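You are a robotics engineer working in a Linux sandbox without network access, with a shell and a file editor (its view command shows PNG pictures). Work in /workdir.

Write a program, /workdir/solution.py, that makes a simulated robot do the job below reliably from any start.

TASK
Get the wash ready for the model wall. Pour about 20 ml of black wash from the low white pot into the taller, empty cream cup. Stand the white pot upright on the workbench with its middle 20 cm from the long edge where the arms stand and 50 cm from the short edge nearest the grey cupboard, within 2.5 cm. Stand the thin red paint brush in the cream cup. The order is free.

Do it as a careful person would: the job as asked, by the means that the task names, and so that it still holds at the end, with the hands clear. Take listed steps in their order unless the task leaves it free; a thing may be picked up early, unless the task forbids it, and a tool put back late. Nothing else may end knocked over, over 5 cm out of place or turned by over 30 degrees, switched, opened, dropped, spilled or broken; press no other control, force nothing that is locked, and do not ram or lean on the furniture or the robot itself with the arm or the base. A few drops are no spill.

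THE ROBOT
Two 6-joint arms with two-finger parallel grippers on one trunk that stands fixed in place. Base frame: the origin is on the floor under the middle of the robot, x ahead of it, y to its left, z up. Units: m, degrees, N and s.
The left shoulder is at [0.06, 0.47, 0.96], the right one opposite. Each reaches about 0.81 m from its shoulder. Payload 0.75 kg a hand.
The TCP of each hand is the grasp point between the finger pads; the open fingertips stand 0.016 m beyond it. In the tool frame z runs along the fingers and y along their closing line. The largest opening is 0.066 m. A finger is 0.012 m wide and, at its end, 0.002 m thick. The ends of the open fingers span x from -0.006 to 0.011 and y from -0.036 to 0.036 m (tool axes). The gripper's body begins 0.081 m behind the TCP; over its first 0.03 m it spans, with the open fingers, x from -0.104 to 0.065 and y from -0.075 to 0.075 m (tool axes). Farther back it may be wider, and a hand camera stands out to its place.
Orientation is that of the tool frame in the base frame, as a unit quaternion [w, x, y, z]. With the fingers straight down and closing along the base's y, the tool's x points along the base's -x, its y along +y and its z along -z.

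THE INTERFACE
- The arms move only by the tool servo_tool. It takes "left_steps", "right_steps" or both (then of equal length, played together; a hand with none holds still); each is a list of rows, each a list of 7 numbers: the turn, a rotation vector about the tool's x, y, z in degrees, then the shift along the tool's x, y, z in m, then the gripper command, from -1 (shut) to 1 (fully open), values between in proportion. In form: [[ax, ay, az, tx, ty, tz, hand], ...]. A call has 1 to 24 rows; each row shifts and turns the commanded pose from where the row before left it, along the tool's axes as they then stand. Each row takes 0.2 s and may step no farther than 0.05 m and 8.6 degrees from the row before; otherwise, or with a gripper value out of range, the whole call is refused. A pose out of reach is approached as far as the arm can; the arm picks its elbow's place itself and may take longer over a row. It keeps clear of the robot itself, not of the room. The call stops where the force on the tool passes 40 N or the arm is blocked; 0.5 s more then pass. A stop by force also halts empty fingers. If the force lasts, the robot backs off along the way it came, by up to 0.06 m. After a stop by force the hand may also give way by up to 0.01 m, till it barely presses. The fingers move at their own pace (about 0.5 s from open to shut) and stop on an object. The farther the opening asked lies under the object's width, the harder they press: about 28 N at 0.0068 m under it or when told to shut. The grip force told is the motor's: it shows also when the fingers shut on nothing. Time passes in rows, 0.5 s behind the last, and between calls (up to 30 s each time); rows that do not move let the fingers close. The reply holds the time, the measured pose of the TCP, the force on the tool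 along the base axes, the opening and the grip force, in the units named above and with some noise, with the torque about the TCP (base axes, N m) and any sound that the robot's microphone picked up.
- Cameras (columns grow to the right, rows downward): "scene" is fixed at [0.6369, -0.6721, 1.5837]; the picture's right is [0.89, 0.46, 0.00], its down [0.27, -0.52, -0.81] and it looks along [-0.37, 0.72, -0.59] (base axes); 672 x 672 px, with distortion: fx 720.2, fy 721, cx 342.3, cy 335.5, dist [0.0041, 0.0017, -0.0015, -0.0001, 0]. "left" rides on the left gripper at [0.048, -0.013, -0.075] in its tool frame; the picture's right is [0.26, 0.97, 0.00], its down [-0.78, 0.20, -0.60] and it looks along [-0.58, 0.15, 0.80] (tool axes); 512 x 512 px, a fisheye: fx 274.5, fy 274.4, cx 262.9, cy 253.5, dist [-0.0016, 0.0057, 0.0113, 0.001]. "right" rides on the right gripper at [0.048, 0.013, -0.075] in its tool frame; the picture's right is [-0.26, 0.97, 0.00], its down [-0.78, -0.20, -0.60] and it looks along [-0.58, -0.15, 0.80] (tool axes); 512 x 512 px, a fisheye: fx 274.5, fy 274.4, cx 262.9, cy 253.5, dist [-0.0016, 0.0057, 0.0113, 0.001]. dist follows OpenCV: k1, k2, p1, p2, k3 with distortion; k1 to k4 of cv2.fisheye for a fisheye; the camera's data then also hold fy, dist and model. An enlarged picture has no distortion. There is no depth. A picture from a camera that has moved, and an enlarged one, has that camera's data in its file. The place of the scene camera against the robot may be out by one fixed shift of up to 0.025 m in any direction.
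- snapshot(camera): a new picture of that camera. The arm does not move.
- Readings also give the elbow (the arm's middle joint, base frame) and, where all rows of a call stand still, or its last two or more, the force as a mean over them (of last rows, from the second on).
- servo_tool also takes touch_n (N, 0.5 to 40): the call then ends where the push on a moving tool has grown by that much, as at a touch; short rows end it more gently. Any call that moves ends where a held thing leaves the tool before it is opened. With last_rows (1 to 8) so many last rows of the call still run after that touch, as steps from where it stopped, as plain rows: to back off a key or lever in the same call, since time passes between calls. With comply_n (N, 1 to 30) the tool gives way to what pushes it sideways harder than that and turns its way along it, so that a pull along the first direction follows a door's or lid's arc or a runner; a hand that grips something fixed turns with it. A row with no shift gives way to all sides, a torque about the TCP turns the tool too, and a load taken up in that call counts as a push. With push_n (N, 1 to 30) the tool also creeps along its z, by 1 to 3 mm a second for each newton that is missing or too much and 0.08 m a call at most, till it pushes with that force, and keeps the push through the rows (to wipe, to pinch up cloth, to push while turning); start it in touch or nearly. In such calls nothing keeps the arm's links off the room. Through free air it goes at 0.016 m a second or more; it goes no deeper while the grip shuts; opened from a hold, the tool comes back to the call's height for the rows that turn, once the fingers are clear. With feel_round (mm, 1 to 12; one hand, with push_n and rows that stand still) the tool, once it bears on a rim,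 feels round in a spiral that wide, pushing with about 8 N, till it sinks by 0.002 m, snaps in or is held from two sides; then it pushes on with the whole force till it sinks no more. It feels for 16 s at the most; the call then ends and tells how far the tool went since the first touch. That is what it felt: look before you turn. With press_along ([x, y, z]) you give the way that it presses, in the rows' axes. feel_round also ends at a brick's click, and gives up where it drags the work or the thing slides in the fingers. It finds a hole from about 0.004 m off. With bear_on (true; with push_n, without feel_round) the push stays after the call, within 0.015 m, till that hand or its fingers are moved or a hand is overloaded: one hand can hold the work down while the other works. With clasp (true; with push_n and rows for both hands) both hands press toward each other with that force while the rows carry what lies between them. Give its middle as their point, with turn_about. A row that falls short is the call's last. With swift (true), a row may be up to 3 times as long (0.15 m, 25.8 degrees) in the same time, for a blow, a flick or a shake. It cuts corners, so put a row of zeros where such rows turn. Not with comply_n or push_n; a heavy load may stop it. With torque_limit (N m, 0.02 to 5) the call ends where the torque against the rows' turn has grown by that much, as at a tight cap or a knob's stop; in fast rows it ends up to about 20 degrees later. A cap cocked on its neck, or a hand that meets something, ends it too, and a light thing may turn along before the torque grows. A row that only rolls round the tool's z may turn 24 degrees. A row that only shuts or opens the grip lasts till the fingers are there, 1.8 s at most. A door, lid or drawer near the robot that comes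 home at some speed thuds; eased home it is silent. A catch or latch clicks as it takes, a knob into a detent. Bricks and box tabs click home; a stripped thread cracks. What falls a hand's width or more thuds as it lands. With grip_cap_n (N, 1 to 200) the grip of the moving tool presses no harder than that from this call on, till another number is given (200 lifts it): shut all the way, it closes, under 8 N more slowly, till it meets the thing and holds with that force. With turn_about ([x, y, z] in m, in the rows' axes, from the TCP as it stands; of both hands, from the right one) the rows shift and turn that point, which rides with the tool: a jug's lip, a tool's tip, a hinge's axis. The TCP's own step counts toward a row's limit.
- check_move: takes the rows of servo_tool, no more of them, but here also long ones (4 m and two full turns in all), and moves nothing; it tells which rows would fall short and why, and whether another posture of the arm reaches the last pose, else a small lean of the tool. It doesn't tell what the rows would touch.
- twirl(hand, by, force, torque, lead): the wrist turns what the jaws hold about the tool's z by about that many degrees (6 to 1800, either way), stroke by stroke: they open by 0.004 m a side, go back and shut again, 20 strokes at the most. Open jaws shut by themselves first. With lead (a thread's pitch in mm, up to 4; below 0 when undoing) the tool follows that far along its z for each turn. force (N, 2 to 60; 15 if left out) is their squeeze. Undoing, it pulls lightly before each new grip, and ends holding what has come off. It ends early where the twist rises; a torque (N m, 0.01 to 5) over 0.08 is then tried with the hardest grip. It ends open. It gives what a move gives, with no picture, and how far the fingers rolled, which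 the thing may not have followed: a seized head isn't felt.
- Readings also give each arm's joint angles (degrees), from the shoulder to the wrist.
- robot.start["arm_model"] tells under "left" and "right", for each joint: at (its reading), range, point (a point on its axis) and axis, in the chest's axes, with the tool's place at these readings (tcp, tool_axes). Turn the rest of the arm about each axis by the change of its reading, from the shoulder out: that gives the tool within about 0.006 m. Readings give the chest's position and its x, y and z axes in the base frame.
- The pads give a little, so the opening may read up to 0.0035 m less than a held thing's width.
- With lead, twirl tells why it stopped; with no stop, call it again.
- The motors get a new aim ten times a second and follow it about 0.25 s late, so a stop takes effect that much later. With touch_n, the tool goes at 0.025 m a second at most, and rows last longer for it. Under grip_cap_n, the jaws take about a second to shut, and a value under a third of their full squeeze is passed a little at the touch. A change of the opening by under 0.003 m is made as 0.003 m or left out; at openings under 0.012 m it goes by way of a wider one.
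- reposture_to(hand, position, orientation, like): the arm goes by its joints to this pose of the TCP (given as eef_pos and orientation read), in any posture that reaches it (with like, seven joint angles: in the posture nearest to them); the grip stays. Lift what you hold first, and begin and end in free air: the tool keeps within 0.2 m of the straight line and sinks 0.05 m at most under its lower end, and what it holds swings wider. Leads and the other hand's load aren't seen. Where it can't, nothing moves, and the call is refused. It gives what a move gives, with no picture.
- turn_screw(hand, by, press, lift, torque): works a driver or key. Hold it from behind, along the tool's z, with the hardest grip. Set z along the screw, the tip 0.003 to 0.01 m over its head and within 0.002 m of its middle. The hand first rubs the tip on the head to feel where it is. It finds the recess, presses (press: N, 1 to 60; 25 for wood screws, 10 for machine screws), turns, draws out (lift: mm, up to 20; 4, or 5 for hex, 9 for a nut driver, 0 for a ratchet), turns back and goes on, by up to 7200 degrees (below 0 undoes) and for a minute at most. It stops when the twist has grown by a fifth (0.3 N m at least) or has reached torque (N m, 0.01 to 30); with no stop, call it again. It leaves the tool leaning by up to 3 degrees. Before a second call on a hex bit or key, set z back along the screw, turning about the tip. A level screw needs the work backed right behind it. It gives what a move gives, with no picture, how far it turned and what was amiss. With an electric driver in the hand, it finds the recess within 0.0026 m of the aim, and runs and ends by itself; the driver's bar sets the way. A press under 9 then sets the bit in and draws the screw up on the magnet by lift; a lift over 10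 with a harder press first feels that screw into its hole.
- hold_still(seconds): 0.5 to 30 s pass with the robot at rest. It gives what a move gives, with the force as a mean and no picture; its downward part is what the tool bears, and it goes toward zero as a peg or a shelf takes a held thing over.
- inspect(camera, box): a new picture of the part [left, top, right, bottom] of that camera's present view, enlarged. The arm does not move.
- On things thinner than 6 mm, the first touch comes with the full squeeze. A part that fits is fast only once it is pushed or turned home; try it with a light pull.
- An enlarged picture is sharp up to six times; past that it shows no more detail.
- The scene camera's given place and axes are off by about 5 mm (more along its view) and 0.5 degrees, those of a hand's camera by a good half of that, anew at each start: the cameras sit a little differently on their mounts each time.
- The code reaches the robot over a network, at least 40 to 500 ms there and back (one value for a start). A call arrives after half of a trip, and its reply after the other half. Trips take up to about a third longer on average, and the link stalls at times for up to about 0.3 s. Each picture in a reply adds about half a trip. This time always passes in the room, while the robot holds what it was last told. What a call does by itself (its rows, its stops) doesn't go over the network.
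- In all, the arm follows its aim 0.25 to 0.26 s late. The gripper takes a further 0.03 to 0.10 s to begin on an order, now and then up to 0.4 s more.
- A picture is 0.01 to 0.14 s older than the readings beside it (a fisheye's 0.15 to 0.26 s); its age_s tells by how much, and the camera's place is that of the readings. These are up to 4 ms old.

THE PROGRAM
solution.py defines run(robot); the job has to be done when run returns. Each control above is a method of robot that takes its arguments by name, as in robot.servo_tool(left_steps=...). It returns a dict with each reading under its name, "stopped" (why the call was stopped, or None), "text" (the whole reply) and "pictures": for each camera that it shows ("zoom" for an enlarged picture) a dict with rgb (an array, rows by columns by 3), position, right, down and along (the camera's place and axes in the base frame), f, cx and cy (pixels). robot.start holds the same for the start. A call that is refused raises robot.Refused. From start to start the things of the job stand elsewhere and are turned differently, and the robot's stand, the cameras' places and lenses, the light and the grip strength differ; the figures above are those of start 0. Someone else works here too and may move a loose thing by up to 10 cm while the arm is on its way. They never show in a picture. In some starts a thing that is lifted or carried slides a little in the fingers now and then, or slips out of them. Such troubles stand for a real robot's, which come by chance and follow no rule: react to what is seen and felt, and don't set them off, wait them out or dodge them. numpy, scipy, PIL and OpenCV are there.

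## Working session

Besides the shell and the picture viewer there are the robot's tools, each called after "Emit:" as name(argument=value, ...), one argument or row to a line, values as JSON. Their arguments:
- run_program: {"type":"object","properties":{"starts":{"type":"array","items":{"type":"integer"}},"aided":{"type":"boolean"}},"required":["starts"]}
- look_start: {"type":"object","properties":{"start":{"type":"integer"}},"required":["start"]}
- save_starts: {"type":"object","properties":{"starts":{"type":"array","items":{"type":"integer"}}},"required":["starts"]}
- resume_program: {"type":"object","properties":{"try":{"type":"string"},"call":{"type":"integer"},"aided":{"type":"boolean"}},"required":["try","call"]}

Start 0 reads:
clock: 0.0
left_eef_pos: [0.2988, 0.2934, 1.1273]
left_orientation: [-0.003, 0.0, 1.0, 0.003]
left_ft_force: [-0.2, -0.3, -0.2]
left_moment: [0.03, 0.01, -0.03]
left_width: 0.066
left_grasp_force: 0.1
left_joint angles: [36.5, -10.2, 0.0, 88.5, 0.0, 102.3, 36.4]
left_elbow: [0.064, 0.4669, 1.2661]
right_eef_pos: [0.3001, -0.4698, 1.1576]
right_orientation: [-0.003, -0.002, 1.0, -0.001]
right_ft_force: [0.5, 0.3, 0.0]
right_moment: [0.02, 0.0, 0.02]
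right_width: 0.066
right_grasp_force: 0.1
right_joint angles: [0.2, -19.3, 0.0, 90.9, -0.2, 108.8, -0.2]
right_elbow: [0.0168, -0.47, 1.2631]
chest position: [0.0001, -0.0, 0.9599]
chest axes: [[1.0, 0.0, 0.0], [0.0, 1.0, 0.0], [0.0, 0.0, 1.0]]
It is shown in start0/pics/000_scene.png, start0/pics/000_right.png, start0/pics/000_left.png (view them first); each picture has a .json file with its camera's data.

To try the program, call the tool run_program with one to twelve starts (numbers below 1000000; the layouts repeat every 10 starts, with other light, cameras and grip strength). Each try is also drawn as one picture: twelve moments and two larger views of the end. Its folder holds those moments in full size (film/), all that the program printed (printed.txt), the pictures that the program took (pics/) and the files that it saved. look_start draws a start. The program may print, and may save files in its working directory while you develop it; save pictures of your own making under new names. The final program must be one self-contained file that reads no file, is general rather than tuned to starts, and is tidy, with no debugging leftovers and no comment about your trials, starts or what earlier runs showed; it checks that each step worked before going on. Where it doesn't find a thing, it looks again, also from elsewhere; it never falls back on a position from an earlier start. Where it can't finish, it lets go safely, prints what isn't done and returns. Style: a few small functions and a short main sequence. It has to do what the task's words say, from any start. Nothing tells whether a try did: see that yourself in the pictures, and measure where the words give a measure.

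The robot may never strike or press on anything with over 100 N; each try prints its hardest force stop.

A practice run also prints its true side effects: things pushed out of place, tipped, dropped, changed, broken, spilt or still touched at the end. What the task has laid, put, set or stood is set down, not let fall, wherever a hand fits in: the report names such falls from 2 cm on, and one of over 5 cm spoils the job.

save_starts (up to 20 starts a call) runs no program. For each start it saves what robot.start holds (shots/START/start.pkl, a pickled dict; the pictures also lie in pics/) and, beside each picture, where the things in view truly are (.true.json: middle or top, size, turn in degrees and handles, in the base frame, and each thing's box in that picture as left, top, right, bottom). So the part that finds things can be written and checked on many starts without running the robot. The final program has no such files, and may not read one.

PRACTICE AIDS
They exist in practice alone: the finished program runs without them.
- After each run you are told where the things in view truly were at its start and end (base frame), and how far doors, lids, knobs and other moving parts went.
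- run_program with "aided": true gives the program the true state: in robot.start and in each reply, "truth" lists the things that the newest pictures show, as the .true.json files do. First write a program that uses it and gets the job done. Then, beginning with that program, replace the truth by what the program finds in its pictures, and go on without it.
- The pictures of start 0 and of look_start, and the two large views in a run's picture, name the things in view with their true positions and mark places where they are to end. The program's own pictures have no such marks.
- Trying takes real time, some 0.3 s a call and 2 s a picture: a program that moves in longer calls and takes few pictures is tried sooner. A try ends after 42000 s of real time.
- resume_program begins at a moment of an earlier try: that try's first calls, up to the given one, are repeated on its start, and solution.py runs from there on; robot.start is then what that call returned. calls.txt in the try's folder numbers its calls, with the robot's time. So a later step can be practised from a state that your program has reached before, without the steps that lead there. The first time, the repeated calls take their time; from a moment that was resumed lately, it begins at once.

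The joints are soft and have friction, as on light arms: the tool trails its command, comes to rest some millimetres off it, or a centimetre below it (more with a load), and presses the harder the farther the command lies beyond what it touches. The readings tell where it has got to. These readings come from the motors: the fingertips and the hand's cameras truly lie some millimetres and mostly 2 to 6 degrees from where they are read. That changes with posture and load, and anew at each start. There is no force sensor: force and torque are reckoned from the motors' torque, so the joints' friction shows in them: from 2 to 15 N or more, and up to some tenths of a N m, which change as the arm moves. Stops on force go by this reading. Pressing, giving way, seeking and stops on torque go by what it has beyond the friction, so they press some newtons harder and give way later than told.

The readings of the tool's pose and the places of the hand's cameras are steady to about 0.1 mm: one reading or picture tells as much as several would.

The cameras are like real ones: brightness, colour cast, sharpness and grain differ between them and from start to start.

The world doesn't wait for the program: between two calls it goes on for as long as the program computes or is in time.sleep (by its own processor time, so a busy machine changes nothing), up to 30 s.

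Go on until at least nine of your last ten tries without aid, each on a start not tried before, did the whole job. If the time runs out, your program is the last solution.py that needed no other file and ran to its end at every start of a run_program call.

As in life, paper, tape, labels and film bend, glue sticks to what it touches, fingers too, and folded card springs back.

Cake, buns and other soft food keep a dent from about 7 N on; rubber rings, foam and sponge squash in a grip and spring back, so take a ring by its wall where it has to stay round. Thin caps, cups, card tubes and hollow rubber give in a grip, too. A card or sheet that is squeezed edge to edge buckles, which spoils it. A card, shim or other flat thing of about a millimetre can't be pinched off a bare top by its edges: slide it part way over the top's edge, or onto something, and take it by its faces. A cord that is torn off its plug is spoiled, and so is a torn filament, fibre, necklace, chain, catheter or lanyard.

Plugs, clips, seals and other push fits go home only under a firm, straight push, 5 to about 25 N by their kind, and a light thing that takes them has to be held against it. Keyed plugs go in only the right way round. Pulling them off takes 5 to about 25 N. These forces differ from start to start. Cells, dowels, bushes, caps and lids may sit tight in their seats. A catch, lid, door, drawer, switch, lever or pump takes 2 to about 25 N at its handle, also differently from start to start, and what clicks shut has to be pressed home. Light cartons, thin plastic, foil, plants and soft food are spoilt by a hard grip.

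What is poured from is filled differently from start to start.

```bash
cd /workdir && ls -laR . | head -50 && for f in start0/pics/*.json; do echo $f; cat $f; echo; done; nproc; python3 -c "import cv2, scipy, numpy; print(cv2.__version__, scipy.__version__, numpy.__version__)"
```

```text
.:
total 16
drwxr-xr-x  4 agent agent 4096 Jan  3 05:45 .
drwxr-xr-x 22 root  root  4096 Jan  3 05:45 ..
drwxr-xr-x  2 agent agent 4096 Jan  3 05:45 pics
drwxr-xr-x  3 agent agent 4096 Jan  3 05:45 start0

./pics:
total 8
drwxr-xr-x 2 agent agent 4096 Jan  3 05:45 .
drwxr-xr-x 4 agent agent 4096 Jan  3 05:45 ..

./start0:
total 12
drwxr-xr-x 3 agent agent 4096 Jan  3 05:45 .
drwxr-xr-x 4 agent agent 4096 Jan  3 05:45 ..
drwxr-xr-x 2 agent agent 4096 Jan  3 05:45 pics

./start0/pics:
total 1432
drwxr-xr-x 2 agent agent   4096 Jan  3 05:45 .
drwxr-xr-x 3 agent agent   4096 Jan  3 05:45 ..
-rw-r--r-- 1 agent agent    269 Jan  1  1970 000_left.json
-rw-r--r-- 1 agent agent 383253 Jan  1  1970 000_left.png
-rw-r--r-- 1 agent agent    276 Jan  1  1970 000_right.json
-rw-r--r-- 1 agent agent 340550 Jan  1  1970 000_right.png
-rw-r--r-- 1 agent agent    276 Jan  1  1970 000_scene.json
-rw-r--r-- 1 agent agent 716538 Jan  1  1970 000_scene.png
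start0/pics/000_left.json
{"position": [0.2517, 0.2786, 1.202], "right": [-0.2547, 0.967, 0.0066], "down": [0.7804, 0.2016, 0.5918], "along": [0.571, 0.1559, -0.806], "f": 274.5, "cx": 262.9, "cy": 253.5, "fy": 274.4, "dist": [-0.0016, 0.0057, 0.0113, 0.001], "model": "fisheye", "age_s": 0.241}
start0/pics/000_right.json
{"position": [0.2527, -0.4573, 1.2327], "right": [0.2529, 0.9675, -0.0056], "down": [0.7809, -0.2007, 0.5916], "along": [0.5712, -0.1539, -0.8062], "f": 274.5, "cx": 262.9, "cy": 253.5, "fy": 274.4, "dist": [-0.0016, 0.0057, 0.0113, 0.001], "model": "fisheye", "age_s": 0.193}
start0/pics/000_scene.json
{"position": [0.6369, -0.6721, 1.5837], "right": [0.8878, 0.4602, 0.0], "down": [0.2719, -0.5246, -0.8067], "along": [-0.3712, 0.7163, -0.5909], "f": 720.2, "cx": 342.3, "cy": 335.5, "fy": 721.0, "dist": [0.0041, 0.0017, -0.0015, -0.0001, 0], "model": "radial", "age_s": 0.03}
2
4.12.0 1.16.1 2.3.5
```

View /workdir/start0/pics/000_scene.png

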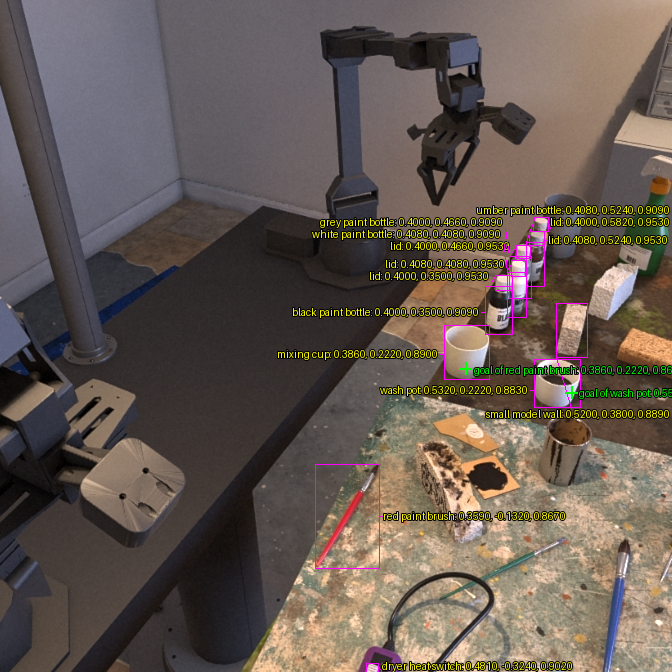

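View /workdir/start0/pics/000_right.png

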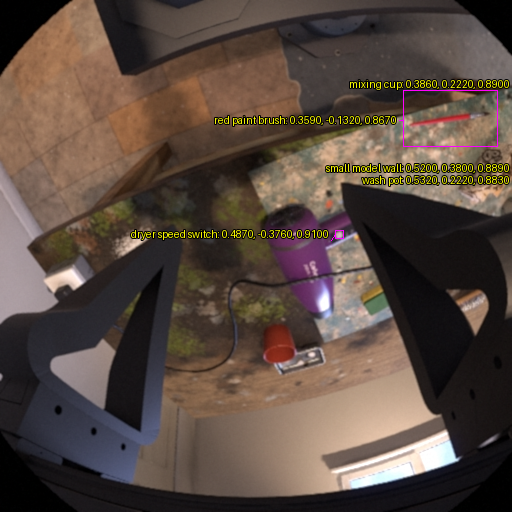

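View /workdir/start0/pics/000_left.png

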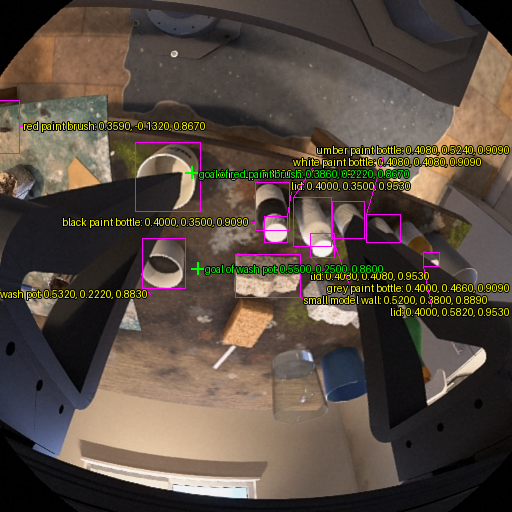

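Emit:
save_starts(
  starts=[0,1,2,3,4,5,6,7,8,9,10,11,12,13,14,15,16,17,18,19],
)

```text
shots/0: start.pkl, pics/000_scene.true.json, pics/000_right.true.json, pics/000_left.true.json
shots/1: start.pkl, pics/000_scene.true.json, pics/000_right.true.json, pics/000_left.true.json
shots/2: start.pkl, pics/000_scene.true.json, pics/000_right.true.json, pics/000_left.true.json
shots/3: start.pkl, pics/000_scene.true.json, pics/000_right.true.json, pics/000_left.true.json
shots/4: start.pkl, pics/000_scene.true.json, pics/000_right.true.json, pics/000_left.true.json
shots/5: start.pkl, pics/000_scene.true.json, pics/000_right.true.json, pics/000_left.true.json
shots/6: start.pkl, pics/000_scene.true.json, pics/000_right.true.json, pics/000_left.true.json
shots/7: start.pkl, pics/000_scene.true.json, pics/000_right.true.json, pics/000_left.true.json
shots/8: start.pkl, pics/000_scene.true.json, pics/000_right.true.json, pics/000_left.true.json
shots/9: start.pkl, pics/000_scene.true.json, pics/000_right.true.json, pics/000_left.true.json
shots/10: start.pkl, pics/000_scene.true.json, pics/000_right.true.json, pics/000_left.true.json
shots/11: start.pkl, pics/000_scene.true.json, pics/000_right.true.json, pics/000_left.true.json
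shots/12: start.pkl, pics/000_scene.true.json, pics/000_right.true.json, pics/000_left.true.json
shots/13: start.pkl, pics/000_scene.true.json, pics/000_right.true.json, pics/000_left.true.json
shots/14: start.pkl, pics/000_scene.true.json, pics/000_right.true.json, pics/000_left.true.json
shots/15: start.pkl, pics/000_scene.true.json, pics/000_right.true.json, pics/000_left.true.json
shots/16: start.pkl, pics/000_scene.true.json, pics/000_right.true.json, pics/000_left.true.json
shots/17: start.pkl, pics/000_scene.true.json, pics/000_right.true.json, pics/000_left.true.json
shots/18: start.pkl, pics/000_scene.true.json, pics/000_right.true.json, pics/000_left.true.json
shots/19: start.pkl, pics/000_scene.true.json, pics/000_right.true.json, pics/000_left.true.json
```

```bash
cd /workdir && ls -R shots/0 && cat shots/0/pics/000_scene.true.json; echo; cat shots/0/pics/000_left.true.json; echo; python3 -c "
import pickle
d=pickle.load(open('shots/0/start.pkl','rb'))
for k,v in d.items():
    if k=='pictures':
        for c,p in v.items():
            print(c,{a:(b if a!='rgb' else (b.shape,b.dtype)) for a,b in p.items()})
    else: print(k,repr(v))
"
```

```text
shots/0:
pics
start.pkl

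shots/0/pics:
000_left.json
000_left.png
000_left.true.json
000_right.json
000_right.png
000_right.true.json
000_scene.json
000_scene.png
000_scene.true.json
{"time_s": 0.0, "things": [{"name": "wash pot", "centre": [0.532, 0.222, 0.883], "size": [0.064, 0.062, 0.045], "yaw": 133.0, "tilt": 0, "foot_top_z": [0.86, 0.905], "box": [534, 359, 580, 407]}, {"name": "mixing cup", "centre": [0.386, 0.222, 0.89], "size": [0.068, 0.066, 0.06], "yaw": -102.0, "tilt": 0, "foot_top_z": [0.86, 0.92], "box": [444, 325, 489, 379]}, {"name": "workbench", "top": [0.75, -0.09, 0.86], "size": [1.64, 0.76], "yaw": 90.0}, {"name": "red paint brush", "centre": [0.359, -0.132, 0.867], "size": [0.18, 0.009, 0.009], "yaw": 91.0, "tilt": 9, "foot_top_z": [0.86, 0.874], "box": [315, 464, 379, 568]}, {"name": "lid", "centre": [0.4, 0.35, 0.953], "size": [0.024, 0.024, 0.016], "yaw": 65.0, "tilt": 0, "foot_top_z": [0.945, 0.961], "box": [495, 275, 512, 290]}, {"name": "lid", "centre": [0.408, 0.408, 0.953], "size": [0.024, 0.024, 0.016], "yaw": 77.0, "tilt": 0, "foot_top_z": [0.945, 0.961], "box": [511, 260, 525, 276]}, {"name": "black paint bottle", "centre": [0.4, 0.35, 0.909], "size": [0.036, 0.036, 0.098], "yaw": 65.0, "tilt": 0, "foot_top_z": [0.86, 0.958], "box": [485, 286, 512, 334]}, {"name": "lid", "centre": [0.4, 0.466, 0.953], "size": [0.024, 0.024, 0.016], "yaw": 89.0, "tilt": 0, "foot_top_z": [0.945, 0.961], "box": [516, 245, 530, 258]}, {"name": "white paint bottle", "centre": [0.408, 0.408, 0.909], "size": [0.036, 0.036, 0.098], "yaw": 77.0, "tilt": 0, "foot_top_z": [0.86, 0.958], "box": [507, 272, 526, 317]}, {"name": "grey paint bottle", "centre": [0.4, 0.466, 0.909], "size": [0.036, 0.036, 0.098], "yaw": 89.0, "tilt": 0, "foot_top_z": [0.86, 0.958], "box": [509, 256, 531, 298]}, {"name":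 "lid", "centre": [0.408, 0.524, 0.953], "size": [0.024, 0.024, 0.016], "yaw": 101.0, "tilt": 0, "foot_top_z": [0.945, 0.961], "box": [529, 231, 544, 245]}, {"name": "dryer speed switch", "centre": [0.487, -0.376, 0.91], "handles": [[0.487, -0.376, 0.911]], "moves": "slides", "axis": [-0.1, 0.98, -0.16], "now": 0.0, "shut_open": [0.0, 0.02]}, {"name": "small model wall", "centre": [0.52, 0.38, 0.889], "size": [0.096, 0.032, 0.058], "yaw": -84.0, "tilt": 0, "foot_top_z": [0.86, 0.918], "box": [556, 303, 587, 357]}, {"name": "umber paint bottle", "centre": [0.408, 0.524, 0.909], "size": [0.036, 0.036, 0.098], "yaw": 101.0, "tilt": 0, "foot_top_z": [0.86, 0.958], "box": [526, 242, 544, 286]}, {"name": "dryer heat switch", "centre": [0.481, -0.324, 0.902], "handles": [[0.481, -0.324, 0.903]], "moves": "slides", "axis": [-0.1, 0.98, -0.16], "now": 0.01, "shut_open": [0.0, 0.02], "box": [366, 663, 378, 678]}, {"name": "lid", "centre": [0.4, 0.582, 0.953], "size": [0.024, 0.024, 0.016], "yaw": 113.0, "tilt": 0, "foot_top_z": [0.945, 0.961], "box": [533, 217, 548, 231]}]}
{"time_s": 0.0, "things": [{"name": "wash pot", "centre": [0.532, 0.222, 0.883], "size": [0.064, 0.062, 0.045], "yaw": 133.0, "tilt": 0, "foot_top_z": [0.86, 0.905], "box": [142, 238, 185, 288]}, {"name": "mixing cup", "centre": [0.386, 0.222, 0.89], "size": [0.068, 0.066, 0.06], "yaw": -102.0, "tilt": 0, "foot_top_z": [0.86, 0.92], "box": [135, 142, 200, 211]}, {"name": "workbench", "top": [0.75, -0.09, 0.86], "size": [1.64, 0.76], "yaw": 90.0}, {"name": "red paint brush", "centre": [0.359, -0.132, 0.867], "size": [0.18, 0.009, 0.009], "yaw": 91.0, "tilt": 9, "foot_top_z": [0.86, 0.874], "box": [-50, 100, 19, 153]}, {"name": "lid", "centre": [0.4, 0.35, 0.953], "size": [0.024, 0.024, 0.016], "yaw": 65.0, "tilt":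 0, "foot_top_z": [0.945, 0.961], "box": [264, 216, 287, 242]}, {"name": "lid", "centre": [0.408, 0.408, 0.953], "size": [0.024, 0.024, 0.016], "yaw": 77.0, "tilt": 0, "foot_top_z": [0.945, 0.961], "box": [310, 233, 334, 257]}, {"name": "black paint bottle", "centre": [0.4, 0.35, 0.909], "size": [0.036, 0.036, 0.098], "yaw": 65.0, "tilt": 0, "foot_top_z": [0.86, 0.958], "box": [255, 182, 289, 230]}, {"name": "lid", "centre": [0.4, 0.466, 0.953], "size": [0.024, 0.024, 0.016], "yaw": 89.0, "tilt": 0, "foot_top_z": [0.945, 0.961]}, {"name": "white paint bottle", "centre": [0.408, 0.408, 0.909], "size": [0.036, 0.036, 0.098], "yaw": 77.0, "tilt": 0, "foot_top_z": [0.86, 0.958], "box": [293, 197, 331, 246]}, {"name": "grey paint bottle", "centre": [0.4, 0.466, 0.909], "size": [0.036, 0.036, 0.098], "yaw": 89.0, "tilt": 0, "foot_top_z": [0.86, 0.958], "box": [332, 201, 364, 238]}, {"name": "lid", "centre": [0.408, 0.524, 0.953], "size": [0.024, 0.024, 0.016], "yaw": 101.0, "tilt": 0, "foot_top_z": [0.945, 0.961]}, {"name": "dryer speed switch", "centre": [0.487, -0.376, 0.91], "handles": [[0.487, -0.376, 0.911]], "moves": "slides", "axis": [-0.1, 0.98, -0.16], "now": 0.0, "shut_open": [0.0, 0.02]}, {"name": "small model wall", "centre": [0.52, 0.38, 0.889], "size": [0.096, 0.032, 0.058], "yaw": -84.0, "tilt": 0, "foot_top_z": [0.86, 0.918], "box": [235, 254, 300, 297]}, {"name": "umber paint bottle", "centre": [0.408, 0.524, 0.909], "size": [0.036, 0.036, 0.098], "yaw": 101.0, "tilt": 0, "foot_top_z": [0.86, 0.958], "box": [366, 214, 400, 242]}, {"name": "dryer heat switch", "centre": [0.481, -0.324, 0.902], "handles": [[0.481, -0.324, 0.903]], "moves": "slides", "axis": [-0.1, 0.98, -0.16], "now": 0.01, "shut_open": [0.0, 0.02]}, {"name": "lid", "centre": [0.4, 0.582, 0.953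], "size": [0.024, 0.024, 0.016], "yaw": 113.0, "tilt": 0, "foot_top_z": [0.945, 0.961], "box": [423, 252, 439, 266]}]}
stopped None
text 'clock: 0.0\nleft_eef_pos: [0.2988, 0.2934, 1.1273]\nleft_orientation: [-0.003, 0.0, 1.0, 0.003]\nleft_ft_force: [-0.2, -0.3, -0.2]\nleft_moment: [0.03, 0.01, -0.03]\nleft_width: 0.066\nleft_grasp_force: 0.1\nleft_joint angles: [36.5, -10.2, 0.0, 88.5, 0.0, 102.3, 36.4]\nleft_elbow: [0.064, 0.4669, 1.2661]\nright_eef_pos: [0.3001, -0.4698, 1.1576]\nright_orientation: [-0.003, -0.002, 1.0, -0.001]\nright_ft_force: [0.5, 0.3, 0.0]\nright_moment: [0.02, 0.0, 0.02]\nright_width: 0.066\nright_grasp_force: 0.1\nright_joint angles: [0.2, -19.3, 0.0, 90.9, -0.2, 108.8, -0.2]\nright_elbow: [0.0168, -0.47, 1.2631]\nchest position: [0.0001, -0.0, 0.9599]\nchest axes: [[1.0, 0.0, 0.0], [0.0, 1.0, 0.0], [0.0, 0.0, 1.0]]'
clock 0.0
left_eef_pos [0.2988, 0.2934, 1.1273]
left_orientation [-0.003, 0.0, 1.0, 0.003]
left_ft_force [-0.2, -0.3, -0.2]
left_moment [0.03, 0.01, -0.03]
left_width 0.066
left_grasp_force 0.1
left_joint angles [36.5, -10.2, 0.0, 88.5, 0.0, 102.3, 36.4]
left_elbow [0.064, 0.4669, 1.2661]
right_eef_pos [0.3001, -0.4698, 1.1576]
right_orientation [-0.003, -0.002, 1.0, -0.001]
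right_ft_force [0.5, 0.3, 0.0]
right_moment [0.02, 0.0, 0.02]
right_width 0.066
right_grasp_force 0.1
right_joint angles [0.2, -19.3, 0.0, 90.9, -0.2, 108.8, -0.2]
right_elbow [0.0168, -0.47, 1.2631]
chest position [0.0001, -0.0, 0.9599]
chest axes [[1.0, 0.0, 0.0], [0.0, 1.0, 0.0], [0.0, 0.0, 1.0]]
scene {'position': array([ 0.6369, -0.6721,  1.5837]), 'right': array([0.8878, 0.4602, 0.    ]), 'down': array([ 0.2719, -0.5246, -0.8067]), 'along': array([-0.3712,  0.7163, -0.5909]), 'f': 720.2, 'cx': 342.3, 'cy': 335.5, 'fy': 721.0, 'dist': array([ 0.0041,  0.0017, -0.0015, -0.0001,  0.    ]), 'model': 'radial', 'age_s': 0.03, 'rgb': ((672, 672, 3), dtype('uint8'))}
right {'position': array([ 0.2527, -0.4573,  1.2327]), 'right': array([ 0.2529,  0.9675, -0.0056]), 'down': array([ 0.7809, -0.2007,  0.5916]), 'along': array([ 0.5712, -0.1539, -0.8062]), 'f': 274.5, 'cx': 262.9, 'cy': 253.5, 'fy': 274.4, 'dist': array([-0.0016,  0.0057,  0.0113,  0.001 ]), 'model': 'fisheye', 'age_s': 0.193, 'rgb': ((512, 512, 3), dtype('uint8'))}
left {'position': array([0.2517, 0.2786, 1.202 ]), 'right': array([-0.2547,  0.967 ,  0.0066]), 'down': array([0.7804, 0.2016, 0.5918]), 'along': array([ 0.571 ,  0.1559, -0.806 ]), 'f': 274.5, 'cx': 262.9, 'cy': 253.5, 'fy': 274.4, 'dist': array([-0.0016,  0.0057,  0.0113,  0.001 ]), 'model': 'fisheye', 'age_s': 0.241, 'rgb': ((512, 512, 3), dtype('uint8'))}
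arm_model {'left': {'at': [36.48, -10.24, 0.0, 88.46, -0.01, 102.34, 36.4], 'range': [[-175.0, 175.0], [-104.0, 70.0], [0.0, 0.0], [2.0, 178.0], [-175.0, 175.0], [-105.0, 126.0], [-175.0, 175.0]], 'point': [[0.06, 0.47, -0.048], [0.06, 0.47, 0.0], [0.06, 0.47, 0.0], [0.0642, 0.4669, 0.3058], [0.2216, 0.3505, 0.3466], [0.3004, 0.2923, 0.367], [0.2995, 0.2929, 0.2623]], 'axis': [[0.0, 0.0, -1.0], [0.5946, 0.804, 0.0], [0.0, 0.0, 0.0], [0.5946, 0.804, 0.0], [-0.7871, 0.5821, -0.2041], [0.5946, 0.8041, 0.0002], [0.0078, -0.006, 1.0]], 'slides': [False, False, False, False, False, False, False], 'tcp': [0.2989, 0.2934, 0.1673], 'tool_axes': [[-1.0, 0.0006, 0.007], [0.0007, 1.0, 0.006], [-0.007, 0.006, -1.0]]}, 'right': {'at': [0.15, -19.31, 0.0, 90.94, -0.15, 108.82, -0.17], 'range': [[-175.0, 175.0], [-104.0, 70.0], [0.0, 0.0], [2.0, 178.0], [-175.0, 175.0], [-105.0, 126.0], [-175.0, 175.0]], 'point': [[0.06, -0.47, -0.0481], [0.06, -0.47, 0.0], [0.06, -0.47, 0.0], [0.017, -0.4701, 0.3028], [0.2068, -0.4696, 0.3658], [0.3017, -0.4694, 0.3974], [0.3009, -0.4696, 0.2926]], 'axis': [[0.0, 0.0, 1.0], [-0.0027, 1.0, 0.0], [0.0, 0.0, 0.0], [-0.0027, 1.0, 0.0], [0.949, 0.0025, 0.3151], [-0.0018, 1.0, -0.0025], [-0.0078, -0.0025, -1.0]], 'slides': [False, False, False, False, False, False, False], 'tcp': [0.3002, -0.4699, 0.1976], 'tool_axes': [[-1.0, -0.0039, 0.007], [-0.0039, 1.0, -0.0025], [-0.007, -0.0025, -1.0]]}}
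```

```bash
cd /workdir && mkdir -p dev && cat > dev/mont.py <<'E'
import pickle,cv2,numpy as np,sys
def load(s): return pickle.load(open(f'/workdir/shots/{s}/start.pkl','rb'))
for n,ss in enumerate([[0,1,2,3],[4,5,6,7],[8,9,10,11]]):
    ims=[]
    for s in ss:
        im=np.ascontiguousarray(load(s)['pictures']['scene']['rgb'][:,:,::-1]).copy()
        cv2.putText(im,str(s),(10,30),0,1,(0,255,255),2)
        ims.append(im)
    cv2.imwrite(f'dev/m{n}.png',np.vstack([np.hstack(ims[:2]),np.hstack(ims[2:])]))
E
python3 dev/mont.py
```

```text
(no output)
```

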